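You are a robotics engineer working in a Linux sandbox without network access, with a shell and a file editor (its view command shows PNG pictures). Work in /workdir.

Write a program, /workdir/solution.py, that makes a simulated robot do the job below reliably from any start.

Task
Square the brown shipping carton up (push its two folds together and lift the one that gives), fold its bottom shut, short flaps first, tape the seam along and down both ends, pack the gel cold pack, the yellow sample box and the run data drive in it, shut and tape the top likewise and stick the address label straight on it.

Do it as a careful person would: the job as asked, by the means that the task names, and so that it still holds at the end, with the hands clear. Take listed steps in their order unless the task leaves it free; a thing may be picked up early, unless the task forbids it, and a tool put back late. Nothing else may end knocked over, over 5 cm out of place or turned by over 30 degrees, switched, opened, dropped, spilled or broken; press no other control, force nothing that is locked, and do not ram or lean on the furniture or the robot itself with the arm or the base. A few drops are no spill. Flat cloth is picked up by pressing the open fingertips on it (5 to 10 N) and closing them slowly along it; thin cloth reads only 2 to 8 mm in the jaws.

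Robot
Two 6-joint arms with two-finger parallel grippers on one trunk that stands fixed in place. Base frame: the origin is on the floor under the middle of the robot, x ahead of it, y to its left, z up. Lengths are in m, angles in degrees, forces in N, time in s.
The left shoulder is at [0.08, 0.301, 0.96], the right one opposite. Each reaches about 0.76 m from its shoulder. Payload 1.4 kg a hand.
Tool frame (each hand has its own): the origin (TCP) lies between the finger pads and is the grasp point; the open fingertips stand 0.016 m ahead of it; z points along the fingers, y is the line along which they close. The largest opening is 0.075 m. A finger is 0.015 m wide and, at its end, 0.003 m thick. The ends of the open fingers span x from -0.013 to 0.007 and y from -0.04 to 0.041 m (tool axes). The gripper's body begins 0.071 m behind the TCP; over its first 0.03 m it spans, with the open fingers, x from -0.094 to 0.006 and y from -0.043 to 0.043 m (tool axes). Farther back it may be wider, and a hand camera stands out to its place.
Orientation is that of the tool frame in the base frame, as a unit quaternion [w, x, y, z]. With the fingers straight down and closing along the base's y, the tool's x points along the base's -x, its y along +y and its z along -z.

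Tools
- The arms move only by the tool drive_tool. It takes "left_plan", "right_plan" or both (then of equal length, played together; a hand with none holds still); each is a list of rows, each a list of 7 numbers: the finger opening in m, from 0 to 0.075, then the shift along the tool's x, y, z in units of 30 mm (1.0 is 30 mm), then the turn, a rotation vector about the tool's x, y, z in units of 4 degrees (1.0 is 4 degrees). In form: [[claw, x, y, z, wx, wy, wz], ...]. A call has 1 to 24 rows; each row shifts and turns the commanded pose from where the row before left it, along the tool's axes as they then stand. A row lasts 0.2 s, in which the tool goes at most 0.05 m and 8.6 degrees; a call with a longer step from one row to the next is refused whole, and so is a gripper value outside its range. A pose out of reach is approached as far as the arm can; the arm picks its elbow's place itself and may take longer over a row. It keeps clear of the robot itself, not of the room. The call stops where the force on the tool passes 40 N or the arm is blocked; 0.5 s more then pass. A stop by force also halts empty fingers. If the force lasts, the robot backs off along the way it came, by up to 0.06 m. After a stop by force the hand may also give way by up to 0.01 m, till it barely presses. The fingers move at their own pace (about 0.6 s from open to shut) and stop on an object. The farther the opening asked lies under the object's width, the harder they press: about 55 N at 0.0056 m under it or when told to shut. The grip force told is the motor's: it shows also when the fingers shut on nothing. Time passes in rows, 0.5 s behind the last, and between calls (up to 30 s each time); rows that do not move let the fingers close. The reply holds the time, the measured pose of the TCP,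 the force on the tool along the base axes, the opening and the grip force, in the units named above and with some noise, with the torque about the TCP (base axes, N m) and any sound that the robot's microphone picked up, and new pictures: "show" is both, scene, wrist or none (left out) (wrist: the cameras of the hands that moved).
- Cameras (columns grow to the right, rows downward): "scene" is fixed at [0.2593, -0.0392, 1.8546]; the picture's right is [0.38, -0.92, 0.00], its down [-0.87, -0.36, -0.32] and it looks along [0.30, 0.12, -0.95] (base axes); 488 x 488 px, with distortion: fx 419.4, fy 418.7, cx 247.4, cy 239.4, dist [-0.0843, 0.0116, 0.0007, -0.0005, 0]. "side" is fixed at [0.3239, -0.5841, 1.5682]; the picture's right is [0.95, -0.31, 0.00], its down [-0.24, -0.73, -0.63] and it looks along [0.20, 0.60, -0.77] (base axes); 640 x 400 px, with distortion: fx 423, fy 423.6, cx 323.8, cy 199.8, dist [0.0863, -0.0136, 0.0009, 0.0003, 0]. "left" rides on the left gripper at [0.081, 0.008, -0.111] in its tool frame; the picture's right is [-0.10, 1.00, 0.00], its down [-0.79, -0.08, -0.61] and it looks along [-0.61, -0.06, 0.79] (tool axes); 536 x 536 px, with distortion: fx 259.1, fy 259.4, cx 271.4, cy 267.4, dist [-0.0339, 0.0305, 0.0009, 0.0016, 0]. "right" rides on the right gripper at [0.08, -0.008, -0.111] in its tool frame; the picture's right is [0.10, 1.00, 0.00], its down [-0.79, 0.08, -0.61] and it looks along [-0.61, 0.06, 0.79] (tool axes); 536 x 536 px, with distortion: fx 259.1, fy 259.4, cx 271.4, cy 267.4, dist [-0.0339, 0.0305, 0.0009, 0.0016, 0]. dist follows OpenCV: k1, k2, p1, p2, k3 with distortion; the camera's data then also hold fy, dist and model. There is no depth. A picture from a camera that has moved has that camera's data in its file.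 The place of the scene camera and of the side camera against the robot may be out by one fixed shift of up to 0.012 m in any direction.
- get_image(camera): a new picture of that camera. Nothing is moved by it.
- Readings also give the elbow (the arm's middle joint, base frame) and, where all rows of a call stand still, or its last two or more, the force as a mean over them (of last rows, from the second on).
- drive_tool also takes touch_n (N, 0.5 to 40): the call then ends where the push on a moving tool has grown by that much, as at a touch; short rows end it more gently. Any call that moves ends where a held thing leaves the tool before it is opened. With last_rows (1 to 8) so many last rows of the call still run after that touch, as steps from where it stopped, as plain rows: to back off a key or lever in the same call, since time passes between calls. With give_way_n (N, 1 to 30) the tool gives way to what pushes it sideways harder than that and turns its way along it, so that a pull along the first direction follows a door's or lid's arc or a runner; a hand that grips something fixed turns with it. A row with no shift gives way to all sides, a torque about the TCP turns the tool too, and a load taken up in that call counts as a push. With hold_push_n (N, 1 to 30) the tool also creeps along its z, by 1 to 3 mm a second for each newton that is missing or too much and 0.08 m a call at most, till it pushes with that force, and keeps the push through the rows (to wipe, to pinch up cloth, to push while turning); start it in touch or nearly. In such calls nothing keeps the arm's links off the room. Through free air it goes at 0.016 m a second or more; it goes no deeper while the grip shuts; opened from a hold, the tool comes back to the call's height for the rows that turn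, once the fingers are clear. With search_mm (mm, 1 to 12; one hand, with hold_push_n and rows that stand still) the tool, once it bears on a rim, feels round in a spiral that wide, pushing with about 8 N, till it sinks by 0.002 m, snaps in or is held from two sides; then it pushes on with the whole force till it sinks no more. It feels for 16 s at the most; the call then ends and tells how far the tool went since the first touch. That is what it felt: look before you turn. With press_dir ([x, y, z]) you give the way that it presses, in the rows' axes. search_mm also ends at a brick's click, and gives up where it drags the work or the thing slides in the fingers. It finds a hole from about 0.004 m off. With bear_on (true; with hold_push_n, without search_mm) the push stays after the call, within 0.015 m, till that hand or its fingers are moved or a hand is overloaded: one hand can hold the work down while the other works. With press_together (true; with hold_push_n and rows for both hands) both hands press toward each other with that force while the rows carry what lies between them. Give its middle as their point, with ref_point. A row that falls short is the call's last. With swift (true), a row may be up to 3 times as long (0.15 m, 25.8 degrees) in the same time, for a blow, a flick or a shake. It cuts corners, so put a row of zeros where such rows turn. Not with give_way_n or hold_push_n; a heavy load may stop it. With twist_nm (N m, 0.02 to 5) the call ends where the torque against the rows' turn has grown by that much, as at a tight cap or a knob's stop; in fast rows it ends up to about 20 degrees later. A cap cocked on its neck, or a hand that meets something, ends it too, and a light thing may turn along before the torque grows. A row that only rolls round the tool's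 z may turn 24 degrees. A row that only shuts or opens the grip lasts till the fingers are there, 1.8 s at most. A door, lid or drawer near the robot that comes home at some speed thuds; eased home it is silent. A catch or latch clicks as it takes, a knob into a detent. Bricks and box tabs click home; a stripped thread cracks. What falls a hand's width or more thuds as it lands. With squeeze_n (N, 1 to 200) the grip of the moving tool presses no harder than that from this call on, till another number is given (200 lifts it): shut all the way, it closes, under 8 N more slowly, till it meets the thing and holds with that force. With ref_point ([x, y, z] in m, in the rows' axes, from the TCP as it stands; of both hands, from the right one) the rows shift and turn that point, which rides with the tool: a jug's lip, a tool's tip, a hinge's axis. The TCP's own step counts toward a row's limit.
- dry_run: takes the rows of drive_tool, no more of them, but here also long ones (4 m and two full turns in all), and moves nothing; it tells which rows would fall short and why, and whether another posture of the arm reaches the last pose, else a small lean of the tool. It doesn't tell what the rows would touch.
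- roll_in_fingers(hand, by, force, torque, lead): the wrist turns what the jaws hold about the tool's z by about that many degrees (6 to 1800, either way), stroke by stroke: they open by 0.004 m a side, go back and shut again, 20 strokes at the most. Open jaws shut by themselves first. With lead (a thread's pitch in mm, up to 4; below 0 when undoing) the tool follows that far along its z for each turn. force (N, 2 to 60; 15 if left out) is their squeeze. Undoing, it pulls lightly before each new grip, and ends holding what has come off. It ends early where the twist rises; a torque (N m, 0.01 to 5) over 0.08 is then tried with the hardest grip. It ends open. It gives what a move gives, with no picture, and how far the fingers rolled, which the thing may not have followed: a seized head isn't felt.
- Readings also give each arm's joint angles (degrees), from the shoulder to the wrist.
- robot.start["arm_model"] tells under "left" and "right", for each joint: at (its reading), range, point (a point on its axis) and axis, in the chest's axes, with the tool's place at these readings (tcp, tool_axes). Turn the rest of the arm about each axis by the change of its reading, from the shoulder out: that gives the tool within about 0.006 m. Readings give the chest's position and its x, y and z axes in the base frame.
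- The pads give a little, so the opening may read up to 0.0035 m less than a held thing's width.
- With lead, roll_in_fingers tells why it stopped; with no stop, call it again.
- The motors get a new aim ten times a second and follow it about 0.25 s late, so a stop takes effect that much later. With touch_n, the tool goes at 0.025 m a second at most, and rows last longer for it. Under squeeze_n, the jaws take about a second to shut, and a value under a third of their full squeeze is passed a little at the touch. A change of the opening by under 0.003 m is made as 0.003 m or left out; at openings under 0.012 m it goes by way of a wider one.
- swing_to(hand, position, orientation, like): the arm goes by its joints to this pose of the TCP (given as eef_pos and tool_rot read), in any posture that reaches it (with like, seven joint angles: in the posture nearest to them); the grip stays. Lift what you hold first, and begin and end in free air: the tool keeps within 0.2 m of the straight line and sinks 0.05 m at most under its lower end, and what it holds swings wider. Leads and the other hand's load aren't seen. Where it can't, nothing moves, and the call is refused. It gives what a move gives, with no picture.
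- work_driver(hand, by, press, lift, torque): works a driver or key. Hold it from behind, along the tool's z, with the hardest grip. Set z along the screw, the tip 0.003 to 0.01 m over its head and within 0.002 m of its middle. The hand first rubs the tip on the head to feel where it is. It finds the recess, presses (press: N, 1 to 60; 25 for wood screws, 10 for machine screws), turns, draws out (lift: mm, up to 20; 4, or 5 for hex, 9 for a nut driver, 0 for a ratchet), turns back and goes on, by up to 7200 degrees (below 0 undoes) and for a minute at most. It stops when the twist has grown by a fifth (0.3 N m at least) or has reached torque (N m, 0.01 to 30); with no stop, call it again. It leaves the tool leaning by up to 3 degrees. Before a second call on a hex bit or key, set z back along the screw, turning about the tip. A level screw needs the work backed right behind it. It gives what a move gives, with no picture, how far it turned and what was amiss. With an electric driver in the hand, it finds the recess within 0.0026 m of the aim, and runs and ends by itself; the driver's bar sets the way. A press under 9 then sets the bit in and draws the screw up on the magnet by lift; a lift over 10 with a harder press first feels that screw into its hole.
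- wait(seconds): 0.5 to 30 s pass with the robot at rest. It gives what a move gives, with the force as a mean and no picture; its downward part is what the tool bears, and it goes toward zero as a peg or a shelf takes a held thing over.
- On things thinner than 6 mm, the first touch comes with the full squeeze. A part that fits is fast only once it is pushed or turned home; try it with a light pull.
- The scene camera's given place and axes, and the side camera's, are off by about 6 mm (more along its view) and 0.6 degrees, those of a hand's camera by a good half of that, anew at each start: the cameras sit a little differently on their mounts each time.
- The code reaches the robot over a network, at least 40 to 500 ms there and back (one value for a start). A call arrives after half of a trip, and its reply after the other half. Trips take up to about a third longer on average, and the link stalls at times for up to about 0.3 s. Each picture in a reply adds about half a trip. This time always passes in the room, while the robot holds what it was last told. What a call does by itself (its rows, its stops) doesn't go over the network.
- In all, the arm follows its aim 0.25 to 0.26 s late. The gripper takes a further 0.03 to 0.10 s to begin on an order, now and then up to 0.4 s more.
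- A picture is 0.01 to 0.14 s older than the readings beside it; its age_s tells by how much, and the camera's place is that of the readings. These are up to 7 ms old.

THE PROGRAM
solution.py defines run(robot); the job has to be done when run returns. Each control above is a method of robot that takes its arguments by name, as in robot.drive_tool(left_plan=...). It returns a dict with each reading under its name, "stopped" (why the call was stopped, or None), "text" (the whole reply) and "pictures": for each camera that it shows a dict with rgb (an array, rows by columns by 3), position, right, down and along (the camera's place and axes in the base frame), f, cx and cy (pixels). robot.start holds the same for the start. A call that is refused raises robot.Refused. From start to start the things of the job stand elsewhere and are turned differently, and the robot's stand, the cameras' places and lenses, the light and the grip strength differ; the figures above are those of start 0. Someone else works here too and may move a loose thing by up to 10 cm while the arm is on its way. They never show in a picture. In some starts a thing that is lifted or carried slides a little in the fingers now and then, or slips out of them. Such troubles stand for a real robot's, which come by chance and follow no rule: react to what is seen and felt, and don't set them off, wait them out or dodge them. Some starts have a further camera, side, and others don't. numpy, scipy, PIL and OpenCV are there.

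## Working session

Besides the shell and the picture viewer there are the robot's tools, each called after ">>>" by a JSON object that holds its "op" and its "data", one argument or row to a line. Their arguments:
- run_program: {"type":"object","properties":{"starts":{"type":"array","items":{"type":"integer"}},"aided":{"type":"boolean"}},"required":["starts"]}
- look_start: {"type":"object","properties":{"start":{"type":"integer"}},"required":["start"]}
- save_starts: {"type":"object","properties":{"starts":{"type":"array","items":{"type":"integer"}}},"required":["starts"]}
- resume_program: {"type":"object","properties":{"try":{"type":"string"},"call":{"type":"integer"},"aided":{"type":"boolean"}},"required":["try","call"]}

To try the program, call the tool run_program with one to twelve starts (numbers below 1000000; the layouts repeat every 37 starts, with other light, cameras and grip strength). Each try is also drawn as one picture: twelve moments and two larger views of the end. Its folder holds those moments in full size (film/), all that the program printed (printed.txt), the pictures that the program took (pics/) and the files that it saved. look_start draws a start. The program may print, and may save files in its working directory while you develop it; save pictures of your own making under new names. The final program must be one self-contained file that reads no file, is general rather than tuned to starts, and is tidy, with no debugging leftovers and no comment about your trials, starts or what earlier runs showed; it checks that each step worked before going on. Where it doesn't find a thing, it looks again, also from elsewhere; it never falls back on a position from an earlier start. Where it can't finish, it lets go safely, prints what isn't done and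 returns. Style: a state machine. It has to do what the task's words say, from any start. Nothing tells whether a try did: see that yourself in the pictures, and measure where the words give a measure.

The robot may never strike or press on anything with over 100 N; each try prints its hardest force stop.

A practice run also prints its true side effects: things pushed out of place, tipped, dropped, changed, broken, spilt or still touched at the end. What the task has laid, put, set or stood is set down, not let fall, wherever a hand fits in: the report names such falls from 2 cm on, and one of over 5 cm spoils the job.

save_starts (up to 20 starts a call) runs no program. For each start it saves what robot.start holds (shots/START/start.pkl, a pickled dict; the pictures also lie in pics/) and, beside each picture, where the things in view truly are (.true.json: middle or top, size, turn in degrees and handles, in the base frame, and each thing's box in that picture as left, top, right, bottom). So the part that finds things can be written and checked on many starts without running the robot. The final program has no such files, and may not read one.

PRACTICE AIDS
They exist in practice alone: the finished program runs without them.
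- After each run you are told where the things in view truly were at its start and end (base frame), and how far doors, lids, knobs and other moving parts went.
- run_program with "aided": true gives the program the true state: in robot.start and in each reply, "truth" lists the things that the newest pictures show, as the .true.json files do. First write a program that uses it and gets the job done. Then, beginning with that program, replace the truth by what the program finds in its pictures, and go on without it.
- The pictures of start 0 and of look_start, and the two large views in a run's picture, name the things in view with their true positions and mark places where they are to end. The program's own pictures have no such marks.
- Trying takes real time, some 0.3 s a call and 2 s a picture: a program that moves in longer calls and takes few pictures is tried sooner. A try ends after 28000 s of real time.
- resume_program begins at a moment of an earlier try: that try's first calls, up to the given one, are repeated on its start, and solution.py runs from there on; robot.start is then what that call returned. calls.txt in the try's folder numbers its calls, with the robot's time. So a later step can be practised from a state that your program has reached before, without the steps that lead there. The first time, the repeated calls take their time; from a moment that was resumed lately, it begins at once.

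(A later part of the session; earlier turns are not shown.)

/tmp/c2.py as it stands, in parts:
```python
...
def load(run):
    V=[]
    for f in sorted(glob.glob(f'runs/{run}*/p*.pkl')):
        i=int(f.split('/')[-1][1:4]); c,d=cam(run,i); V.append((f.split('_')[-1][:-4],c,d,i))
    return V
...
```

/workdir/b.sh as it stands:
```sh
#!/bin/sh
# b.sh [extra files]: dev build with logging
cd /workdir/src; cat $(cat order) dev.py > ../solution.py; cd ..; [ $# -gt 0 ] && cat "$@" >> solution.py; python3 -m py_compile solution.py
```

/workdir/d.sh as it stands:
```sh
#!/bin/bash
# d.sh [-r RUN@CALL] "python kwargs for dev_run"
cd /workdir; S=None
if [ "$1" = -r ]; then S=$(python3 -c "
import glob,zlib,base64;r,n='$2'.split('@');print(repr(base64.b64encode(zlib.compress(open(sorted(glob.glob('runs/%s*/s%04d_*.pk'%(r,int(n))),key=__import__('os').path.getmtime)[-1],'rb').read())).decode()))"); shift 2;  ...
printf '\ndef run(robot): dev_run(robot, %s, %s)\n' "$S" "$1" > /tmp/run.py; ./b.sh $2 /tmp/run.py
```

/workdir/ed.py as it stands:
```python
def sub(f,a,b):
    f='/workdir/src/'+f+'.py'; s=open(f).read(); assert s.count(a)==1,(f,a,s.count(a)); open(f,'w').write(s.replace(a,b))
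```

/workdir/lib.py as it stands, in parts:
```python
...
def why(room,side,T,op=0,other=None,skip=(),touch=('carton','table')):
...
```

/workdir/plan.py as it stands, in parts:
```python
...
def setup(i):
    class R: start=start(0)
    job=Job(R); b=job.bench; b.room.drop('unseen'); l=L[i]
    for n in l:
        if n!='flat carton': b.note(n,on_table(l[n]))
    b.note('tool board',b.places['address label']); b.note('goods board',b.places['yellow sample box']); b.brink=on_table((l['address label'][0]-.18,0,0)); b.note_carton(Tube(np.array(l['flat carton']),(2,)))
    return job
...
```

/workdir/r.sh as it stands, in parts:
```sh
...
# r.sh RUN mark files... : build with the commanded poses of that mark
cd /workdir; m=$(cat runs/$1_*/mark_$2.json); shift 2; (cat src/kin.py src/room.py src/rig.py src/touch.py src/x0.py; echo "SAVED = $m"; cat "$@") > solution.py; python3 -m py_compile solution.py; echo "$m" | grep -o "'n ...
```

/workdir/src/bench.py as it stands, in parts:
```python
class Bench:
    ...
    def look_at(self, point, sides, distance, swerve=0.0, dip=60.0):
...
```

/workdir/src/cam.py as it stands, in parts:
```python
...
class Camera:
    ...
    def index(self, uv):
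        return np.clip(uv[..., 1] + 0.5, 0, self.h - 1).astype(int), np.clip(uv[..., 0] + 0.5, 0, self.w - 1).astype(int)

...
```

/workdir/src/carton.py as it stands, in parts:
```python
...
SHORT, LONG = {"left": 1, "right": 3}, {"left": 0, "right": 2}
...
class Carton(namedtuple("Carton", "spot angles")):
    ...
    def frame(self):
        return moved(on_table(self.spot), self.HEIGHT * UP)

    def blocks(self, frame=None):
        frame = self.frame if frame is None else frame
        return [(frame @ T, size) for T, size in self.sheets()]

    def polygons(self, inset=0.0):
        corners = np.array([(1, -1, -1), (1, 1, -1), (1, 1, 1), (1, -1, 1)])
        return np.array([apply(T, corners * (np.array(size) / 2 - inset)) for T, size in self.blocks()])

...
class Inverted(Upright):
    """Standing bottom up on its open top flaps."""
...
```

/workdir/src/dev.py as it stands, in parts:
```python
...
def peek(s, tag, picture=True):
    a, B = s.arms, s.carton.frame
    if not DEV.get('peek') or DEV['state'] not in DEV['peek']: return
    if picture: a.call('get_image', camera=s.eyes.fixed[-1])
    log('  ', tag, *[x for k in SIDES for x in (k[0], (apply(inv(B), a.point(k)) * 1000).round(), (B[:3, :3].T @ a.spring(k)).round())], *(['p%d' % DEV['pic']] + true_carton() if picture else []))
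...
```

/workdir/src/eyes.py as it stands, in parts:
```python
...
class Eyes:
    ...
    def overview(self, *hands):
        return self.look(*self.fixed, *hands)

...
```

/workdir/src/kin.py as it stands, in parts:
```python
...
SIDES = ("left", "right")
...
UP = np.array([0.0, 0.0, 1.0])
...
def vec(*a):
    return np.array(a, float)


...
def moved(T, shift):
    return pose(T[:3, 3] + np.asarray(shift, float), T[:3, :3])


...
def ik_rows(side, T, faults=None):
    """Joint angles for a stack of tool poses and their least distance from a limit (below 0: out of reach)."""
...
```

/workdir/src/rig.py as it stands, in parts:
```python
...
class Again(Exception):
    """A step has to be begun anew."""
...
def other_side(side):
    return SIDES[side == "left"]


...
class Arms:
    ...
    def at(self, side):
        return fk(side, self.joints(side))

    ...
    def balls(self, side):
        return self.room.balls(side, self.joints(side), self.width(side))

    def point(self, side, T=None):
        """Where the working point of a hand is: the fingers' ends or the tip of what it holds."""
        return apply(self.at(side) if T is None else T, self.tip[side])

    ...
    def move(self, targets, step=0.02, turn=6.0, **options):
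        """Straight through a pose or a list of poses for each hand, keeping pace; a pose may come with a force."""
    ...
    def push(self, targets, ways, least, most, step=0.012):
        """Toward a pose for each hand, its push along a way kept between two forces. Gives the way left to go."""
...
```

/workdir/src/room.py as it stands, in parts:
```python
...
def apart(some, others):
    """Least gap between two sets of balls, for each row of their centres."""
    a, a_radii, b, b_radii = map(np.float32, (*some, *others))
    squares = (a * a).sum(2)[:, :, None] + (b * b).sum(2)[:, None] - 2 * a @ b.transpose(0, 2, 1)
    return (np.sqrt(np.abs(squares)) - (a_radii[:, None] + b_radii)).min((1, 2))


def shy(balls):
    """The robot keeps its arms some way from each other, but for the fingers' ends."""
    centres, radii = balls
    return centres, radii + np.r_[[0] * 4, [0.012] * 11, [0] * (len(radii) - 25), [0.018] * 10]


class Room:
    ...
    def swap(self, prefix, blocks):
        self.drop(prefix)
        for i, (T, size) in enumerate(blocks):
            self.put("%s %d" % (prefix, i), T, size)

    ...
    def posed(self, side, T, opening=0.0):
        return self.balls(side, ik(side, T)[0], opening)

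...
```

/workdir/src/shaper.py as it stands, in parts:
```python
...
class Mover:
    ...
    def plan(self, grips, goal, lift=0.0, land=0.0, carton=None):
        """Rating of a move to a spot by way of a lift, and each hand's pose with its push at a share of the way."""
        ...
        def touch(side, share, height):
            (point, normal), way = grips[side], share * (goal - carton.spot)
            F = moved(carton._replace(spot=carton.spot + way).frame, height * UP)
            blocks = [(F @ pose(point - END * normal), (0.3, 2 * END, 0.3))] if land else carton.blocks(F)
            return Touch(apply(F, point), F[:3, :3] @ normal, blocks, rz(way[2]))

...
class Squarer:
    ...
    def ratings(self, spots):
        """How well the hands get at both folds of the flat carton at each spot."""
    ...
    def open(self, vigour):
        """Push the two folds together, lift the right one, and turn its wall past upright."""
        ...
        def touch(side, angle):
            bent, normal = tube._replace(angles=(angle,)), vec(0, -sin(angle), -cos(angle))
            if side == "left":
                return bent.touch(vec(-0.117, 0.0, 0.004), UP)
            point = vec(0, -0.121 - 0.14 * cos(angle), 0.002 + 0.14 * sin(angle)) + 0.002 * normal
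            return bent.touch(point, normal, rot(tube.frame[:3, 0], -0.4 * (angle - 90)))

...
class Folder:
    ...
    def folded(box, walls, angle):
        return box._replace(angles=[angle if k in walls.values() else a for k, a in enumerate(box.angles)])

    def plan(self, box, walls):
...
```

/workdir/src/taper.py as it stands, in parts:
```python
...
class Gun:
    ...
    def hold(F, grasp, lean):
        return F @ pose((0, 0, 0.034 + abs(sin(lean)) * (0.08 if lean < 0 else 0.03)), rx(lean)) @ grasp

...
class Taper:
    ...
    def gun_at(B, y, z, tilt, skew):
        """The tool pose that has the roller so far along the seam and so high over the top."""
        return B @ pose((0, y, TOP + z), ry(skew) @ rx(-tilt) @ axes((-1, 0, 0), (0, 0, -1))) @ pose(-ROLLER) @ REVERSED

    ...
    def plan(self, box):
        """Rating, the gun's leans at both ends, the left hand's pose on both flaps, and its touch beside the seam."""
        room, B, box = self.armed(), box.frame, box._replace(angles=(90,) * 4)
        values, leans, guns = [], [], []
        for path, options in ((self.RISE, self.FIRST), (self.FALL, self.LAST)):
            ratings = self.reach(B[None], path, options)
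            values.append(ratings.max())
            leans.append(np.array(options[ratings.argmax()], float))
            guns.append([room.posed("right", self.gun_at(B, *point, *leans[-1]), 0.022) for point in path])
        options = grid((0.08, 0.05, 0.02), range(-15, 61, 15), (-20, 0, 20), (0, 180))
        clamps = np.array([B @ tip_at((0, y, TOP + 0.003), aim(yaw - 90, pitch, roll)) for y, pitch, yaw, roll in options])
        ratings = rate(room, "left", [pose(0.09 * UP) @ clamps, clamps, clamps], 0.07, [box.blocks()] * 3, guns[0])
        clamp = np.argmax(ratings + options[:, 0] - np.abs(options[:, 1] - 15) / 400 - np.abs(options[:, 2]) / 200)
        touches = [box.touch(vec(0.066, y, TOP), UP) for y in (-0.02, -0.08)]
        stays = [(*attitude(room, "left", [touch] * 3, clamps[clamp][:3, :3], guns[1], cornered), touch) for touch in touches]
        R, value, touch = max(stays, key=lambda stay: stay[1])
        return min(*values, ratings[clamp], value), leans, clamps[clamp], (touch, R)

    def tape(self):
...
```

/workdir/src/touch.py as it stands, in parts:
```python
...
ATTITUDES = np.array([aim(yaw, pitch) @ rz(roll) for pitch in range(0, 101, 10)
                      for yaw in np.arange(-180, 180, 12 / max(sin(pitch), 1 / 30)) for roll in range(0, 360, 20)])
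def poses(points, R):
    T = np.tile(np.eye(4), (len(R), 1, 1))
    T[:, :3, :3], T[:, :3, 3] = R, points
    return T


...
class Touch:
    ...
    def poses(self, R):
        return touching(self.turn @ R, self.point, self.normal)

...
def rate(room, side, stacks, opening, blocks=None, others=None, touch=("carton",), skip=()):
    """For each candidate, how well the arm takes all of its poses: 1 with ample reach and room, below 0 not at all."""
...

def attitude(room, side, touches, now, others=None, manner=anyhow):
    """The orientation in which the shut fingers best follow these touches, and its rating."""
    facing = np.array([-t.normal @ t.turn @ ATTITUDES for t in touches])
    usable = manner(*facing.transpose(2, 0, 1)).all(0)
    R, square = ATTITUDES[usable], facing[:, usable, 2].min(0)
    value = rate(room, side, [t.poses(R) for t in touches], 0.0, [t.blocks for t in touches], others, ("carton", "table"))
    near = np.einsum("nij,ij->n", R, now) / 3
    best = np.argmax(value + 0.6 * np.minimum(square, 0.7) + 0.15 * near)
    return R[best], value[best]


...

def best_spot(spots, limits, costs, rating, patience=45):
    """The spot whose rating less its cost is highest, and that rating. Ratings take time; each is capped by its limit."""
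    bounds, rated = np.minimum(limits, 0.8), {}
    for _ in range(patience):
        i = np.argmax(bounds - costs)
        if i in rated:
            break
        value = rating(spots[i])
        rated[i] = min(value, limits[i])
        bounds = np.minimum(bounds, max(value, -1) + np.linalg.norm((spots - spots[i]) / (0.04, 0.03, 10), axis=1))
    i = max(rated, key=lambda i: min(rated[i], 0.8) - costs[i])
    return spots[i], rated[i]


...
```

```bash
cd /workdir && export OMP_NUM_THREADS=1; python3 - <<'E'
from ed import sub
sub('shaper','angles = (0, 62, 125) if walls is SHORT','angles = (0, 62, 115, 155) if walls is SHORT')
sub('shaper','''        self.bench.peek('folded') #D
''','''        arms.push(hands(angle), ways, 1, 16)
        arms.hold(1.5)
        self.bench.peek('folded') #D
''')
sub('job','148 if box.LEGS else 122','158 if box.LEGS else 122')
sub('rig','''        gone = np.r_[0, np.cumsum(effort / speed + 1e-9)]
        marks = np.linspace(0, gone[-1], math.ceil(gone[-1]) + 1)[1:]
''','''        gone = np.r_[0, np.cumsum(effort * (1 + 0.1 * self.weight[side][0]) / speed + 1e-9)]
        strides = np.minimum(1, 0.3 * np.arange(math.ceil(gone[-1] + 1.2), 0, -1))
        marks = gone[-1] * np.cumsum(strides) / strides.sum()
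''')
sub('bench','''            views += self.look_at(guesses[0].polygons().mean((0, 1)), SIDES, 0.47, swerve, dip) + self.eyes.overview()
''','''            free = [side for side in SIDES if not len(self.room.load[side])]
            views += self.look_at(guesses[0].polygons().mean((0, 1)), free, 0.47, swerve, dip) + self.eyes.overview()
''')
sub('job','if self.bench.carton is not None and self.gun.grasp is None:','if self.bench.carton is not None:')
sub('taper','''            arms.push({"right": self.gun_at(B, *point)}, {"right": way}, self.PRESS, self.PRESS)
            self.bench.peek('roll %s %d' % (np.round(point[:3], 3), len(arms.heard))) #D
''','''            if abs(arms.push({"right": self.gun_at(B, *point)}, {"right": way}, self.PRESS, self.PRESS)["right"]) > 0.025:
                arms.move({"right": moved(self.gun_at(B, *point), -0.03 * way), "left": moved(arms.at("left"), 0.07 * UP)})
                raise Again("the tape gun missed the carton")
            self.bench.peek('roll %.3f %.3f %d: %d' % (*point[:3], len(arms.heard))) #D
''')
sub('taper',"'skip %s' % np.round(path[-1], 3)","'skip %.3f %.3f' % path[-1][:2]")
E
cat > /tmp/a.py <<'E'
exec(open('/workdir/plan.py').read().split("def one")[0])
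j=setup(3)
for cls in (Inverted,Upright):
  for x in ((.46,.05,0),(.4,.05,10),(.4,.05,25),(.5,.1,10),(.36,.0,0),(.52,0,0)):
    b=cls(vec(*x),(0,)*4); v,h=j.folder.plan(b,SHORT); print(cls.__name__,x,round(v,2),*[(k,h(155)[k][:3,2].round(2).tolist(),h(155)[k][:3,0].round(1).tolist()) for k in SIDES])
E
python3 /tmp/a.py
```

```text
Inverted (0.46, 0.05, 0) 0.15 ('left', [0.2, -0.36, -0.91], [-0.9, 0.3, -0.3]) ('right', [0.25, 0.01, -0.97], [-0.2, -1.0, -0.1])
Inverted (0.4, 0.05, 10) -0.11 ('left', [0.11, 0.17, -0.98], [-0.3, 0.9, 0.1]) ('right', [0.31, 0.54, -0.78], [-0.8, -0.3, -0.5])
Inverted (0.4, 0.05, 25) -0.0 ('left', [-0.04, -0.41, -0.91], [-0.6, 0.7, -0.3]) ('right', [0.38, -0.21, -0.9], [-0.6, 0.7, -0.4])
Inverted (0.5, 0.1, 10) 0.09 ('left', [-0.01, -0.21, -0.98], [0.1, -1.0, 0.2]) ('right', [0.42, -0.16, -0.89], [-0.3, 0.9, -0.3])
Inverted (0.36, 0.0, 0) -0.14 ('left', [0.04, 0.14, -0.99], [-0.0, 1.0, 0.1]) ('right', [0.44, 0.46, -0.77], [-0.8, -0.2, -0.6])
Inverted (0.52, 0, 0) 0.15 ('left', [0.2, -0.36, -0.91], [-0.9, 0.3, -0.3]) ('right', [0.3, 0.17, -0.94], [-0.5, -0.8, -0.3])
Upright (0.46, 0.05, 0) 0.06 ('left', [0.2, -0.36, -0.91], [-0.9, 0.3, -0.3]) ('right', [0.05, 0.03, -1.0], [-0.0, -1.0, -0.0])
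Upright (0.4, 0.05, 10) -0.11 ('left', [0.11, 0.17, -0.98], [-0.3, 0.9, 0.1]) ('right', [0.31, 0.54, -0.78], [-0.8, -0.3, -0.5])
Upright (0.4, 0.05, 25) -0.14 ('left', [0.09, 0.21, -0.97], [-0.6, 0.8, 0.1]) ('right', [0.21, 0.6, -0.77], [-0.7, -0.5, -0.6])
Upright (0.5, 0.1, 10) 0.16 ('left', [0.3, -0.31, -0.9], [-0.8, 0.5, -0.4]) ('right', [0.21, 0.22, -0.95], [0.0, -1.0, -0.2])
Upright (0.36, 0.0, 0) -0.14 ('left', [0.04, 0.14, -0.99], [-0.0, 1.0, 0.1]) ('right', [0.44, 0.46, -0.77], [-0.8, -0.2, -0.6])
Upright (0.52, 0, 0) 0.15 ('left', [0.2, -0.36, -0.91], [-0.9, 0.3, -0.3]) ('right', [0.25, 0.01, -0.97], [-0.2, -1.0, -0.1])
```

```bash
cd /workdir && export OMP_NUM_THREADS=1; cat > /tmp/a.py <<'E'
exec(open('/workdir/plan.py').read().split("def one")[0])
j=setup(3); r=j.bench.room
for x in ((.46,.05,0),(.4,.05,10),(.4,.05,25)):
    b=Inverted(vec(*x),(0,)*4); v,h=j.folder.plan(b,SHORT); print(x,v)
    for a in (0,62,115,155):
        r.swap('carton',j.folder.folded(b,SHORT,a).blocks()); H=h(a); print(a,*[why(r,k,H[k],0,r.posed(other_side(k),H[other_side(k)]))[1:] for k in SIDES])
E
python3 /tmp/a.py
```

```text
(0.46, 0.05, 0) 0.15477467402815817
0 (19, [(0.044, 'carton 3', 'fb'), (0.072, 'carton 1', 'fb')]) (50, [(0.036, 'carton 7', 'fb'), (0.072, 'carton 5', 'body')])
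62 (42, [(0.028, 'carton 1', 'body'), (0.029, 'carton 5', 'cam')]) (34, [(0.034, 'carton 5', 'body'), (0.046, 'carton 7', 'fb')])
115 (39, [(0.005, 'carton 5', 'cam'), (0.006, 'carton 1', 'body')]) (20, [(0.006, 'other'), (0.019, 'carton 5', 'body')])
155 (42, [(0.003, 'carton 3', 'fb'), (0.004, 'carton 2', 'fb')]) (28, [(0.017, 'carton 5', 'body'), (0.023, 'carton 6', 'fb')])
(0.4, 0.05, 10) -0.10746615864336492
0 (36, [(0.035, 'carton 3', 'fb'), (0.078, 'carton 5', 'body')]) (22, [(0.046, 'carton 7', 'fb'), (0.081, 'carton 5', 'cam')])
62 (29, [(0.044, 'carton 5', 'body'), (0.046, 'carton 3', 'fb')]) (48, [(0.026, 'carton 5', 'cam'), (0.044, 'carton 7', 'fb')])
115 (20, [(0.009, 'other'), (0.03, 'carton 5', 'body')]) (66, [(0.009, 'other'), (0.012, 'carton 5', 'brk')])
155 (26, [(0.029, 'carton 5', 'body'), (0.031, 'carton 2', 'fb')]) (67, [(-0.002, 'carton 6', 'fb'), (-0.002, 'carton 7', 'fb')])
(0.4, 0.05, 25) -0.0007279798388480987
0 (19, [(0.043, 'carton 3', 'fb'), (0.069, 'carton 1', 'fb')]) (20, [(0.035, 'carton 7', 'fb'), (0.073, 'carton 5', 'fb')])
62 (43, [(0.021, 'carton 1', 'body'), (0.037, 'other')]) (24, [(0.034, 'carton 5', 'body'), (0.037, 'other')])
115 (33, [(0.001, 'carton 1', 'body'), (0.003, 'other')]) (26, [(0.003, 'other'), (0.015, 'carton 5', 'cam')])
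155 (36, [(-0.0, 'carton 1', 'body'), (0.005, 'carton 3', 'fb')]) (31, [(0.014, 'carton 5', 'cam'), (0.015, 'carton 7', 'fb')])
```

```bash
cd /workdir && export OMP_NUM_THREADS=1; python3 - <<'E'
from ed import sub
sub('room','[0.012] * 11, [0] * (len(radii) - 25), [0.018] * 10','[0.009] * 11, [0] * (len(radii) - 25), [0.015] * 10')
sub('shaper','angles = (0, 62, 115, 155) if walls is SHORT else (0, 45, 90)','angles, manner = ((0, 62, 100, 130), to_the_last) if walls is SHORT else ((0, 45, 90), anyhow)')
sub('shaper','[touch(side, a) for a in angles]))','[touch(side, a) for a in angles]), manner)')
sub('shaper','(0.066, 0.063, 0.06, 0.05))','(0.066, 0.063, 0.05 if walls is SHORT else 0.06, 0.05))')
sub('touch','''def end_on(''','''def to_the_last(x, y, z):
    """Square enough to the last touch for the surface to turn on a good way."""
    return (z > -0.1) & (z[-1] > 0.5)


def end_on(''')
E
cat > /tmp/a.py <<'E'
exec(open('/workdir/plan.py').read().split("def one")[0])
j=setup(3)
for cls in (Inverted,Upright):
  for x in ((.46,.05,0),(.4,.05,10),(.4,.05,25),(.5,.1,10),(.36,.0,0),(.52,0,0)):
    b=cls(vec(*x),(0,)*4); v,h=j.folder.plan(b,SHORT); print(cls.__name__,x,round(v,2),*[(k,(b.frame[:3,:3].T@h(155)[k][:3,2]).round(2).tolist(),h(155)[k][:3,0].round(1).tolist()) for k in SIDES])
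E
python3 /tmp/a.py
```

```text
Inverted (0.46, 0.05, 0) 0.25 ('left', [0.11, -0.2, -0.97], [-0.4, 0.9, -0.2]) ('right', [0.05, 0.03, -1.0], [-0.6, 0.8, -0.0])
Inverted (0.4, 0.05, 10) 0.45 ('left', [0.13, -0.03, -0.99], [-0.6, 0.8, -0.1]) ('right', [0.04, 0.21, -0.98], [-0.7, 0.7, 0.1])
Inverted (0.4, 0.05, 25) 0.08 ('left', [0.34, 0.02, -0.94], [-0.8, -0.5, -0.3]) ('right', [0.27, 0.18, -0.95], [-0.1, -1.0, -0.3])
Inverted (0.5, 0.1, 10) 0.53 ('left', [0.16, -0.2, -0.97], [-0.8, 0.5, -0.3]) ('right', [0.25, 0.18, -0.95], [-0.4, 0.9, 0.1])
Inverted (0.36, 0.0, 0) 0.11 ('left', [0.05, -0.03, -1.0], [-0.0, 1.0, -0.0]) ('right', [0.65, 0.01, -0.76], [-0.8, -0.0, -0.6])
Inverted (0.52, 0, 0) -0.01 ('left', [0.26, -0.01, -0.97], [-0.2, 1.0, -0.1]) ('right', [0.65, 0.01, -0.76], [-0.7, 0.3, -0.6])
Upright (0.46, 0.05, 0) 0.11 ('left', [0.05, -0.03, -1.0], [-0.0, 1.0, -0.0]) ('right', [0.65, 0.01, -0.76], [-0.8, -0.0, -0.6])
Upright (0.4, 0.05, 10) 0.45 ('left', [0.13, -0.03, -0.99], [-0.6, 0.8, -0.1]) ('right', [0.04, 0.21, -0.98], [-0.7, 0.7, 0.1])
Upright (0.4, 0.05, 25) 0.06 ('left', [0.14, -0.03, -0.99], [-0.8, 0.6, -0.1]) ('right', [0.62, 0.03, -0.78], [-0.7, -0.4, -0.6])
Upright (0.5, 0.1, 10) 0.06 ('left', [0.16, -0.2, -0.97], [-0.8, 0.5, -0.3]) ('right', [0.18, 0.02, -0.98], [-0.4, 0.9, -0.0])
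Upright (0.36, 0.0, 0) 0.11 ('left', [0.05, -0.03, -1.0], [-0.0, 1.0, -0.0]) ('right', [0.65, 0.01, -0.76], [-0.8, -0.0, -0.6])
Upright (0.52, 0, 0) 0.25 ('left', [0.11, -0.2, -0.97], [-0.4, 0.9, -0.2]) ('right', [0.05, 0.03, -1.0], [-0.6, 0.8, -0.0])
```

```bash
cd /workdir && export OMP_NUM_THREADS=1; python3 - <<'E'
s=open('src/touch.py').read()
a=s.index('def attitude('); b=s.index('def best_spot')
s=s[:a]+'''def candidates(room, side, touches, now, manner, others=None):
    """The orientations in which the shut fingers best follow these touches, best first, with ratings and likings."""
    facing = np.array([-t.normal @ t.turn @ ATTITUDES for t in touches])
    usable = manner(*facing.transpose(2, 0, 1)).all(0)
    R, square = ATTITUDES[usable], facing[:, usable, 2].min(0)
    value = rate(room, side, [t.poses(R) for t in touches], 0.0, [t.blocks for t in touches], others, ("carton", "table"))
    liking = 0.6 * np.minimum(square, 0.7) + 0.05 * np.einsum("nij,ij->n", R, now)
    order = np.argsort(-value - liking)
    kept = np.r_[order[:16], order[16:80:4], order[80:272:12]]
    return R[kept], value[kept], liking[kept]


def attitudes(arms, touches, manner=anyhow):
    """An orientation for each hand, with the two arms clear of each other, and their rating."""
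    R, value, liking = zip(*(candidates(arms.room, side, touches[side], arms.at(side)[:3, :3], manner) for side in SIDES))
    value = np.minimum.outer(*value)
    for pair in zip(*(touches[side] for side in SIDES)):
        (a, a_radii), (b, b_radii) = (shy(arms.room.balls(side, ik_rows(side, touch.poses(some))[0], 0.0))
                                      for side, touch, some in zip(SIDES, pair, R))
        gaps = apart((np.repeat(a, len(b), 0), a_radii), (np.tile(b, (len(a), 1, 1)), b_radii))
        value = np.minimum(value, gaps.reshape(value.shape) / 0.02)
    i, j = np.unravel_index(np.argmax(1.5 * value + np.add.outer(*liking)), value.shape)
    return {"left": R[0][i], "right": R[1][j]}, value[i, j]


'''+s[b:]
open('src/touch.py','w').write(s)
from ed import sub
sub('taper','''        stays = [(*attitude(room, "left", [touch] * 3, clamps[clamp][:3, :3], guns[1], cornered), touch) for touch in touches]
        R, value, touch = max(stays, key=lambda stay: stay[1])
        return min(*values, ratings[clamp], value), leans, clamps[clamp], (touch, R)
''','''        stays = [(*candidates(room, "left", [touch] * 3, clamps[clamp][:3, :3], cornered, guns[1]), touch) for touch in touches]
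        R, value, _, touch = max(stays, key=lambda stay: stay[1][0])
        return min(*values, ratings[clamp], value[0]), leans, clamps[clamp], (touch, R[0])
''')
E
time python3 /tmp/a.py
```

```text
Inverted (0.46, 0.05, 0) 0.32 ('left', [0.11, -0.2, -0.97], [-0.3, -0.9, 0.2]) ('right', [0.3, 0.17, -0.94], [-0.7, -0.6, -0.3])
Inverted (0.4, 0.05, 10) 0.31 ('left', [-0.05, -0.21, -0.98], [-0.5, 0.9, -0.2]) ('right', [0.25, 0.18, -0.95], [-0.4, 0.9, 0.1])
Inverted (0.4, 0.05, 25) 0.41 ('left', [-0.06, -0.21, -0.98], [0.0, -1.0, 0.2]) ('right', [0.27, 0.18, -0.95], [-0.4, -0.9, -0.3])
Inverted (0.5, 0.1, 10) 0.53 ('left', [0.16, -0.2, -0.97], [-0.8, 0.5, -0.3]) ('right', [0.25, 0.18, -0.95], [-0.4, 0.9, 0.1])
Inverted (0.36, 0.0, 0) 0.25 ('left', [-0.16, -0.02, -0.99], [-0.2, 1.0, 0.0]) ('right', [0.05, 0.03, -1.0], [-0.6, 0.8, -0.0])
Inverted (0.52, 0, 0) 0.31 ('left', [0.31, -0.17, -0.94], [-0.7, 0.6, -0.3]) ('right', [0.3, 0.17, -0.94], [-0.7, -0.6, -0.3])
Upright (0.46, 0.05, 0) 0.27 ('left', [0.11, -0.2, -0.97], [-0.7, 0.7, -0.2]) ('right', [-0.11, 0.2, -0.97], [-0.4, 0.9, 0.2])
Upright (0.4, 0.05, 10) 0.53 ('left', [0.16, -0.2, -0.97], [-0.8, 0.5, -0.3]) ('right', [0.25, 0.18, -0.95], [-0.4, 0.9, 0.1])
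Upright (0.4, 0.05, 25) 0.06 ('left', [0.34, 0.02, -0.94], [-0.8, -0.5, -0.3]) ('right', [0.17, -0.15, -0.97], [-0.8, 0.6, -0.2])
Upright (0.5, 0.1, 10) 0.53 ('left', [0.16, -0.2, -0.97], [-0.8, 0.5, -0.3]) ('right', [0.25, 0.18, -0.95], [-0.4, 0.9, 0.1])
Upright (0.36, 0.0, 0) 0.25 ('left', [0.11, -0.2, -0.97], [-0.7, 0.7, -0.2]) ('right', [0.05, 0.03, -1.0], [-0.6, 0.8, -0.0])
Upright (0.52, 0, 0) 0.37 ('left', [-0.1, -0.2, -0.97], [-0.1, -1.0, 0.2]) ('right', [0.3, 0.17, -0.94], [-0.2, 1.0, 0.1])
real	0m1.703s
user	0m1.204s
sys	0m0.167s
```

```bash
cd /workdir && python3 - <<'E'
from ed import sub
sub('shaper','''        return value, lambda angle, gap=0.0:''','''        return max(value, 2.5 * value if walls is SHORT else value), lambda angle, gap=0.0:''')
E
./d.sh "stop=('long_flaps',), peek=('short_flaps',)"
```

```text
(no output)
```

>>> {"op": "run_program", "data": {
  "starts": [1,2,4,7,9],
  "aided": true
}}

```text
start 1: the program ran to its end; ended at 359 s after 204 calls; force stops 4, the hardest at 73 N; side effects: none; picture: runs/058_start1/film.png
truly, at the start (base frame, m): brown shipping carton middle [0.466, 0.14, 0.742], turned -84.0 degrees; gel cold pack middle [0.367, 0.525, 0.757], turned -145.0 degrees; brown shipping carton inside top [0.422, 0.135, 0.828], turned -84.0 degrees; yellow sample box middle [0.41, 0.444, 0.765], turned -149.0 degrees; run data drive middle [0.453, 0.363, 0.754], turned -153.0 degrees; address label middle [0.5, -0.4, 0.821], turned -84.0 degrees; brown shipping carton back bottom flap middle [0.391, -0.04, 0.752], turned to 0.0 degrees (shut 90.0, open 0.0); brown shipping carton right bottom flap middle [0.399, -0.074, 0.745], turned to -0.0 degrees (shut 90.0, open 0.0); brown shipping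 carton front bottom flap middle [0.373, 0.129, 0.742], turned to 0.0 degrees (shut 90.0, open 0.0); outgoing goods board middle [0.41, 0.444, 0.742], turned -152.0 degrees; brown shipping carton back wall middle [0.484, -0.029, 0.752], turned to 178.0 degrees (shut 90.0, open 0.0); brown shipping carton left bottom flap middle [0.373, 0.165, 0.749], turned to 0.0 degrees (shut 90.0, open 0.0); brown shipping carton left wall middle [0.462, 0.174, 0.749], turned to 2.0 degrees (shut 90.0, open 0.0); brown shipping carton back top flap middle [0.578, -0.019, 0.752], turned to 0.0 degrees (shut 90.0, open 0.0); brown shipping carton left top flap middle [0.551, 0.184, 0.749], turned to 0.0 degrees (shut 90.0, open 0.0); blue tape gun middle [0.527, -0.242, 0.774], turned 16.0 degrees
truly, at the end (base frame, m): brown shipping carton middle [0.476, 0.02, 0.742], turned -67.0 degrees; gel cold pack middle [0.367, 0.525, 0.757], turned -145.0 degrees; brown shipping carton inside top [0.435, 0.003, 0.828], turned -67.0 degrees; yellow sample box middle [0.41, 0.444, 0.765], turned -149.0 degrees; run data drive middle [0.453, 0.363, 0.754], turned -153.0 degrees; address label middle [0.5, -0.4, 0.821], turned -84.0 degrees; brown shipping carton left wall middle [0.46, 0.059, 0.777], turned to 22.1 degrees (shut 90.0, open 0.0); brown shipping carton back bottom flap middle [0.45, -0.161, 0.81], turned to -0.3 degrees (shut 90.0, open 0.0); brown shipping carton left bottom flap middle [0.377, 0.025, 0.778], turned to -0.3 degrees (shut 90.0, open 0.0); brown shipping carton left top flap middle [0.543, 0.093, 0.777], turned to 0.2 degrees (shut 90.0, open 0.0); brown shipping carton right bottom flap middle [0.47, -0.198, 0.774], turned to 0.4 degrees (shut 90.0, open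 0.0); brown shipping carton front bottom flap middle [0.39, -0.016, 0.742], turned to 1.0 degrees (shut 90.0, open 0.0); brown shipping carton back wall middle [0.537, -0.125, 0.809], turned to 157.9 degrees (shut 90.0, open 0.0); brown shipping carton front top flap middle [0.563, 0.056, 0.742], turned to 0.5 degrees (shut 90.0, open 0.0); blue tape gun middle [0.551, -0.285, 0.774], turned -7.0 degrees; label feeder middle [0.526, -0.397, 0.782], turned -84.0 degrees
truly, parts that move: brown shipping carton back bottom flap turns from 90 (shut) to 0 (open) degrees: 0 at the start, -0.4 to 0 on the way, -0.3 at the end; brown shipping carton right bottom flap turns from 90 (shut) to 0 (open) degrees: -0 at the start, -0.1 to 0.8 on the way, 0.4 at the end; brown shipping carton front bottom flap turns from 90 (shut) to 0 (open) degrees: 0 at the start, -0.1 to 1 on the way, 1 at the end; brown shipping carton back wall turns from 90 (shut) to 0 (open) degrees: 178 at the start, 109.4 to 178 on the way, 157.9 at the end; brown shipping carton left bottom flap turns from 90 (shut) to 0 (open) degrees: 0 at the start, -0.3 to 0.3 on the way, -0.3 at the end; brown shipping carton left wall turns from 90 (shut) to 0 (open) degrees: 2 at the start, 2 to 70.6 on the way, 22.1 at the end; brown shipping carton back top flap turns from 90 (shut) to 0 (open) degrees: 0 at the start, 0 to 0.1 on the way, 0.1 at the end; brown shipping carton left top flap turns from 90 (shut) to 0 (open) degrees: 0 at the start, 0 to 0.2 on the way, 0.2 at the end

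start 2: the program ran to its end; ended at 156 s after 92 calls; force stops 2, the hardest at 54 N; side effects: none; picture: runs/058_start2/film.png
truly, at the start (base frame, m): brown shipping carton middle [0.496, 0.121, 0.742], turned -92.0 degrees; gel cold pack middle [0.546, 0.343, 0.757], turned 4.0 degrees; brown shipping carton inside top [0.452, 0.123, 0.828], turned -92.0 degrees; yellow sample box middle [0.55, 0.435, 0.765], turned 1.0 degrees; run data drive middle [0.554, 0.527, 0.754], turned -3.0 degrees; address label middle [0.442, -0.393, 0.821], turned -90.0 degrees; brown shipping carton back bottom flap middle [0.396, -0.045, 0.752], turned to 0.0 degrees (shut 90.0, open 0.0); brown shipping carton right bottom flap middle [0.399, -0.08, 0.745], turned to -0.0 degrees (shut 90.0, open 0.0); brown shipping carton front bottom flap middle [0.402, 0.125, 0.742], turned to 0.0 degrees (shut 90.0, open 0.0); brown shipping carton left bottom flap middle [0.407, 0.16, 0.749], turned to 0.0 degrees (shut 90.0, open 0.0); brown shipping carton back wall middle [0.49, -0.049, 0.752], turned to 178.0 degrees (shut 90.0, open 0.0); brown shipping carton left wall middle [0.497, 0.156, 0.749], turned to 2.0 degrees (shut 90.0, open 0.0); blue tape gun middle [0.486, -0.24, 0.774], turned 10.0 degrees; brown shipping carton back top flap middle [0.584, -0.052, 0.752], turned to 0.0 degrees (shut 90.0, open 0.0); brown shipping carton front top flap middle [0.59, 0.118, 0.742], turned to 0.0 degrees (shut 90.0, open 0.0); brown shipping carton left top flap middle [0.587, 0.153, 0.749], turned to 0.0 degrees (shut 90.0, open 0.0)
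truly, at the end (base frame, m): brown shipping carton middle [0.486, 0.106, 0.742], turned -79.0 degrees; gel cold pack middle [0.546, 0.343, 0.757], turned 4.0 degrees; brown shipping carton inside top [0.442, 0.098, 0.828], turned -79.0 degrees; yellow sample box middle [0.55, 0.435, 0.765], turned 1.0 degrees; run data drive middle [0.554, 0.527, 0.754], turned -3.0 degrees; address label middle [0.442, -0.393, 0.821], turned -90.0 degrees; brown shipping carton left bottom flap middle [0.39, 0.129, 0.775], turned to 0.1 degrees (shut 90.0, open 0.0); brown shipping carton back bottom flap middle [0.424, -0.068, 0.805], turned to 0.1 degrees (shut 90.0, open 0.0); brown shipping carton left wall middle [0.478, 0.146, 0.775], turned to 20.4 degrees (shut 90.0, open 0.0); brown shipping carton front bottom flap middle [0.394, 0.088, 0.742], turned to 0.2 degrees (shut 90.0, open 0.0); brown shipping carton right bottom flap middle [0.436, -0.108, 0.771], turned to -0.2 degrees (shut 90.0, open 0.0); brown shipping carton back wall middle [0.517, -0.05, 0.805], turned to 159.6 degrees (shut 90.0, open 0.0); blue tape gun middle [0.487, -0.241, 0.774], turned 10.0 degrees; brown shipping carton left top flap middle [0.566, 0.164, 0.775], turned to 0.1 degrees (shut 90.0, open 0.0); brown shipping carton right wall middle [0.524, -0.091, 0.772], turned to 20.4 degrees (shut 90.0, open 0.0); label feeder middle [0.468, -0.393, 0.782], turned -90.0 degrees
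truly, parts that move: brown shipping carton back bottom flap turns from 90 (shut) to 0 (open) degrees: 0 at the start, 0 to 0.1 on the way, 0.1 at the end; brown shipping carton right bottom flap turns from 90 (shut) to 0 (open) degrees: -0 at the start, -0.2 to -0 on the way, -0.2 at the end; brown shipping carton front bottom flap turns from 90 (shut) to 0 (open) degrees: 0 at the start, 0 to 0.3 on the way, 0.2 at the end; brown shipping carton left bottom flap turns from 90 (shut) to 0 (open) degrees: 0 at the start, 0 to 0.1 on the way, 0.1 at the end; brown shipping carton back wall turns from 90 (shut) to 0 (open) degrees: 178 at the start, 118.9 to 178 on the way, 159.6 at the end; brown shipping carton left wall turns from 90 (shut) to 0 (open) degrees: 2 at the start, 2 to 61.1 on the way, 20.4 at the end; brown shipping carton back top flap turns from 90 (shut) to 0 (open) degrees: 0 at the start, 0 to 0 on the way, 0 at the end; brown shipping carton front top flap turns from 90 (shut) to 0 (open) degrees: 0 at the start, 0 to 1.1 on the way, 0.9 at the end

start 4: the program ran to its end; ended at 665 s after 359 calls; force stops 4, the hardest at 50 N; side effects: none; picture: runs/058_start4/film.png
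truly, at the start (base frame, m): brown shipping carton middle [0.413, 0.067, 0.742], turned -55.0 degrees; gel cold pack middle [0.467, 0.517, 0.757], turned -168.0 degrees; brown shipping carton inside top [0.376, 0.041, 0.828], turned -55.0 degrees; yellow sample box middle [0.476, 0.425, 0.765], turned -171.0 degrees; run data drive middle [0.485, 0.333, 0.754], turned -175.0 degrees; address label middle [0.399, -0.475, 0.821], turned -84.0 degrees; brown shipping carton front bottom flap middle [0.336, 0.013, 0.742], turned to 0.0 degrees (shut 90.0, open 0.0); brown shipping carton left bottom flap middle [0.319, 0.044, 0.749], turned to 0.0 degrees (shut 90.0, open 0.0); brown shipping carton back bottom flap middle [0.434, -0.126, 0.752], turned to 0.0 degrees (shut 90.0, open 0.0); outgoing goods board middle [0.476, 0.425, 0.742], turned -174.0 degrees; brown shipping carton left top flap middle [0.466, 0.148, 0.749], turned to 0.0 degrees (shut 90.0, open 0.0); brown shipping carton left wall middle [0.392, 0.096, 0.749], turned to 2.0 degrees (shut 90.0, open 0.0); brown shipping carton front top flap middle [0.489, 0.121, 0.742], turned to 0.0 degrees (shut 90.0, open 0.0); brown shipping carton back wall middle [0.511, -0.072, 0.752], turned to 178.0 degrees (shut 90.0, open 0.0); blue tape gun middle [0.427, -0.317, 0.774], turned 16.0 degrees; brown shipping carton back top flap middle [0.587, -0.018, 0.752], turned to 0.0 degrees (shut 90.0, open 0.0)
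truly, at the end (base frame, m): brown shipping carton middle [0.448, 0.132, 0.742], turned -75.0 degrees; gel cold pack middle [0.445, 0.494, 0.757], turned -161.0 degrees; brown shipping carton inside top [0.405, 0.121, 0.829], turned -75.0 degrees; yellow sample box middle [0.465, 0.405, 0.765], turned -164.0 degrees; run data drive middle [0.486, 0.315, 0.754], turned -168.0 degrees; address label middle [0.399, -0.474, 0.821], turned -84.0 degrees; brown shipping carton left wall middle [0.439, 0.166, 0.749], turned to 2.0 degrees (shut 90.0, open 0.0); brown shipping carton left bottom flap middle [0.352, 0.143, 0.748], turned to 0.2 degrees (shut 90.0, open 0.0); brown shipping carton front bottom flap middle [0.357, 0.108, 0.742], turned to 0.0 degrees (shut 90.0, open 0.0); brown shipping carton left top flap middle [0.526, 0.189, 0.748], turned to 0.2 degrees (shut 90.0, open 0.0); brown shipping carton front top flap middle [0.539, 0.156, 0.742], turned to -0.0 degrees (shut 90.0, open 0.0); brown shipping carton back wall middle [0.492, -0.032, 0.752], turned to 178.0 degrees (shut 90.0, open 0.0); brown shipping carton back bottom flap middle [0.401, -0.056, 0.752], turned to -0.0 degrees (shut 90.0, open 0.0); brown shipping carton back top flap middle [0.582, -0.008, 0.751], turned to 0.4 degrees (shut 90.0, open 0.0); brown shipping carton right bottom flap middle [0.414, -0.089, 0.745], turned to 0.2 degrees (shut 90.0, open 0.0); outgoing goods board middle [0.465, 0.406, 0.742], turned -167.0 degrees
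truly, parts that move: brown shipping carton front bottom flap turns from 90 (shut) to 0 (open) degrees: 0 at the start, 0 to 0.1 on the way, 0 at the end; brown shipping carton left bottom flap turns from 90 (shut) to 0 (open) degrees: 0 at the start, 0 to 0.4 on the way, 0.2 at the end; brown shipping carton back bottom flap turns from 90 (shut) to 0 (open) degrees: 0 at the start, -0.2 to 0 on the way, -0 at the end; brown shipping carton left top flap turns from 90 (shut) to 0 (open) degrees: 0 at the start, 0 to 0.3 on the way, 0.2 at the end; brown shipping carton left wall turns from 90 (shut) to 0 (open) degrees: 2 at the start, 2 to 53.1 on the way, 2 at the end; brown shipping carton front top flap turns from 90 (shut) to 0 (open) degrees: 0 at the start, 0 to 0.3 on the way, -0 at the end; brown shipping carton back wall turns from 90 (shut) to 0 (open) degrees: 178 at the start, 126.9 to 178 on the way, 178 at the end; brown shipping carton back top flap turns from 90 (shut) to 0 (open) degrees: 0 at the start, 0 to 0.4 on the way, 0.4 at the end

start 7: the program ran to its end; ended at 302 s after 158 calls; force stops 0; side effects: none; picture: runs/058_start7/film.png
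truly, at the start (base frame, m): brown shipping carton middle [0.466, 0.107, 0.742], turned -107.0 degrees; gel cold pack middle [0.536, 0.487, 0.757], turned 127.0 degrees; brown shipping carton inside top [0.424, 0.12, 0.828], turned -107.0 degrees; yellow sample box middle [0.456, 0.441, 0.765], turned 123.0 degrees; run data drive middle [0.376, 0.395, 0.754], turned 119.0 degrees; address label middle [0.391, -0.421, 0.821], turned -88.0 degrees; brown shipping carton back bottom flap middle [0.327, -0.029, 0.752], turned to 0.0 degrees (shut 90.0, open 0.0); brown shipping carton right bottom flap middle [0.321, -0.063, 0.745], turned to -0.0 degrees (shut 90.0, open 0.0); brown shipping carton back wall middle [0.417, -0.056, 0.752], turned to 178.0 degrees (shut 90.0, open 0.0); brown shipping carton front bottom flap middle [0.377, 0.134, 0.742], turned to 0.0 degrees (shut 90.0, open 0.0); brown shipping carton left bottom flap middle [0.39, 0.167, 0.749], turned to 0.0 degrees (shut 90.0, open 0.0); brown shipping carton back top flap middle [0.507, -0.083, 0.752], turned to 0.0 degrees (shut 90.0, open 0.0); brown shipping carton left wall middle [0.476, 0.141, 0.749], turned to 2.0 degrees (shut 90.0, open 0.0); outgoing goods board middle [0.456, 0.441, 0.742], turned 120.0 degrees; blue tape gun middle [0.429, -0.265, 0.774], turned 12.0 degrees; brown shipping carton front top flap middle [0.556, 0.08, 0.742], turned to 0.0 degrees (shut 90.0, open 0.0)
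truly, at the end (base frame, m): brown shipping carton middle [0.339, 0.019, 0.876], turned -99.0 degrees; gel cold pack middle [0.536, 0.487, 0.757], turned 127.0 degrees; brown shipping carton inside top [0.425, 0.005, 0.921], turned -99.0 degrees; yellow sample box middle [0.456, 0.441, 0.765], turned 123.0 degrees; run data drive middle [0.376, 0.395, 0.754], turned 119.0 degrees; address label middle [0.391, -0.421, 0.821], turned -88.0 degrees; brown shipping carton front bottom flap middle [0.339, 0.019, 0.97], turned to -0.0 degrees (shut 90.0, open 0.0); brown shipping carton left bottom flap middle [0.436, 0.081, 0.934], turned to 75.2 degrees (shut 90.0, open 0.0); brown shipping carton right bottom flap middle [0.413, -0.076, 0.919], turned to 95.2 degrees (shut 90.0, open 0.0); brown shipping carton right wall middle [0.405, -0.119, 0.876], turned to 87.7 degrees (shut 90.0, open 0.0); brown shipping carton left wall middle [0.444, 0.122, 0.876], turned to 87.7 degrees (shut 90.0, open 0.0); brown shipping carton back bottom flap middle [0.51, -0.015, 0.97], turned to 0.0 degrees (shut 90.0, open 0.0); brown shipping carton front top flap middle [0.34, 0.019, 0.783], turned to 0.3 degrees (shut 90.0, open 0.0); brown shipping carton right top flap middle [0.405, -0.118, 0.787], turned to 0.4 degrees (shut 90.0, open 0.0); brown shipping carton left top flap middle [0.444, 0.122, 0.787], turned to 0.0 degrees (shut 90.0, open 0.0); brown shipping carton back wall middle [0.51, -0.015, 0.876], turned to 92.3 degrees (shut 90.0, open 0.0)
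truly, parts that move: brown shipping carton back bottom flap turns from 90 (shut) to 0 (open) degrees: 0 at the start, 0 to 0 on the way, 0 at the end; brown shipping carton right bottom flap turns from 90 (shut) to 0 (open) degrees: -0 at the start, -0 to 155.8 on the way, 95.2 at the end; brown shipping carton back wall turns from 90 (shut) to 0 (open) degrees: 178 at the start, 45 to 178 on the way, 92.3 at the end; brown shipping carton front bottom flap turns from 90 (shut) to 0 (open) degrees: 0 at the start, 0 to 0.4 on the way, -0 at the end; brown shipping carton left bottom flap turns from 90 (shut) to 0 (open) degrees: 0 at the start, 0 to 127.2 on the way, 75.2 at the end; brown shipping carton back top flap turns from 90 (shut) to 0 (open) degrees: 0 at the start, 0 to 3.6 on the way, 3.6 at the end; brown shipping carton left wall turns from 90 (shut) to 0 (open) degrees: 2 at the start, 2 to 135 on the way, 87.7 at the end; brown shipping carton front top flap turns from 90 (shut) to 0 (open) degrees: 0 at the start, -0.8 to 1.2 on the way, 0.3 at the end

start 9: the program ran to its end; ended at 168 s after 85 calls; force stops 2, the hardest at 42 N; side effects: none; picture: runs/058_start9/film.png
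truly, at the start (base frame, m): brown shipping carton middle [0.45, -0.016, 0.742], turned -91.0 degrees; gel cold pack middle [0.51, 0.203, 0.757], turned 25.0 degrees; brown shipping carton inside top [0.406, -0.015, 0.828], turned -91.0 degrees; yellow sample box middle [0.481, 0.29, 0.765], turned 21.0 degrees; run data drive middle [0.453, 0.378, 0.754], turned 17.0 degrees; address label middle [0.33, -0.529, 0.821], turned -94.0 degrees; brown shipping carton back bottom flap middle [0.353, -0.184, 0.752], turned to 0.0 degrees (shut 90.0, open 0.0); brown shipping carton front bottom flap middle [0.356, -0.014, 0.742], turned to 0.0 degrees (shut 90.0, open 0.0); brown shipping carton left bottom flap middle [0.361, 0.021, 0.749], turned to 0.0 degrees (shut 90.0, open 0.0); brown shipping carton back wall middle [0.447, -0.185, 0.752], turned to 178.0 degrees (shut 90.0, open 0.0); brown shipping carton left wall middle [0.451, 0.019, 0.749], turned to 2.0 degrees (shut 90.0, open 0.0); brown shipping carton back top flap middle [0.54, -0.187, 0.752], turned to 0.0 degrees (shut 90.0, open 0.0); brown shipping carton front top flap middle [0.544, -0.018, 0.742], turned to 0.0 degrees (shut 90.0, open 0.0); brown shipping carton left top flap middle [0.541, 0.018, 0.749], turned to 0.0 degrees (shut 90.0, open 0.0); blue tape gun middle [0.384, -0.378, 0.774], turned 6.0 degrees; outgoing goods board middle [0.481, 0.29, 0.742], turned 18.0 degrees
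truly, at the end (base frame, m): brown shipping carton middle [0.475, -0.11, 0.758], turned -83.0 degrees; gel cold pack middle [0.51, 0.203, 0.757], turned 25.0 degrees; brown shipping carton inside top [0.442, -0.114, 0.85], turned -83.0 degrees; yellow sample box middle [0.481, 0.29, 0.765], turned 21.0 degrees; run data drive middle [0.453, 0.378, 0.754], turned 17.0 degrees; address label middle [0.33, -0.529, 0.821], turned -94.0 degrees; brown shipping carton left bottom flap middle [0.386, -0.078, 0.807], turned to 0.0 degrees (shut 90.0, open 0.0); brown shipping carton back bottom flap middle [0.411, -0.275, 0.842], turned to -0.1 degrees (shut 90.0, open 0.0); brown shipping carton left wall middle [0.474, -0.067, 0.796], turned to 24.0 degrees (shut 90.0, open 0.0); brown shipping carton front bottom flap middle [0.382, -0.122, 0.77], turned to 0.3 degrees (shut 90.0, open 0.0); brown shipping carton right bottom flap middle [0.415, -0.317, 0.805], turned to 1.3 degrees (shut 90.0, open 0.0); brown shipping carton left top flap middle [0.563, -0.056, 0.784], turned to 0.0 degrees (shut 90.0, open 0.0); brown shipping carton back wall middle [0.503, -0.263, 0.83], turned to 156.0 degrees (shut 90.0, open 0.0); blue tape gun middle [0.384, -0.378, 0.774], turned 6.0 degrees; brown shipping carton front top flap middle [0.567, -0.099, 0.746], turned to 1.1 degrees (shut 90.0, open 0.0); outgoing goods board middle [0.481, 0.29, 0.742], turned 18.0 degrees
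truly, parts that move: brown shipping carton back bottom flap turns from 90 (shut) to 0 (open) degrees: 0 at the start, -0.1 to 0 on the way, -0.1 at the end; brown shipping carton front bottom flap turns from 90 (shut) to 0 (open) degrees: 0 at the start, 0 to 0.3 on the way, 0.3 at the end; brown shipping carton left bottom flap turns from 90 (shut) to 0 (open) degrees: 0 at the start, 0 to 0 on the way, 0 at the end; brown shipping carton back wall turns from 90 (shut) to 0 (open) degrees: 178 at the start, 119.8 to 178 on the way, 156 at the end; brown shipping carton left wall turns from 90 (shut) to 0 (open) degrees: 2 at the start, 2 to 60.2 on the way, 24 at the end; brown shipping carton back top flap turns from 90 (shut) to 0 (open) degrees: 0 at the start, 0 to 0 on the way, 0 at the end; brown shipping carton front top flap turns from 90 (shut) to 0 (open) degrees: 0 at the start, 0 to 1.1 on the way, 1.1 at the end; brown shipping carton left top flap turns from 90 (shut) to 0 (open) degrees: 0 at the start, 0 to 0 on the way, 0 at the end
```

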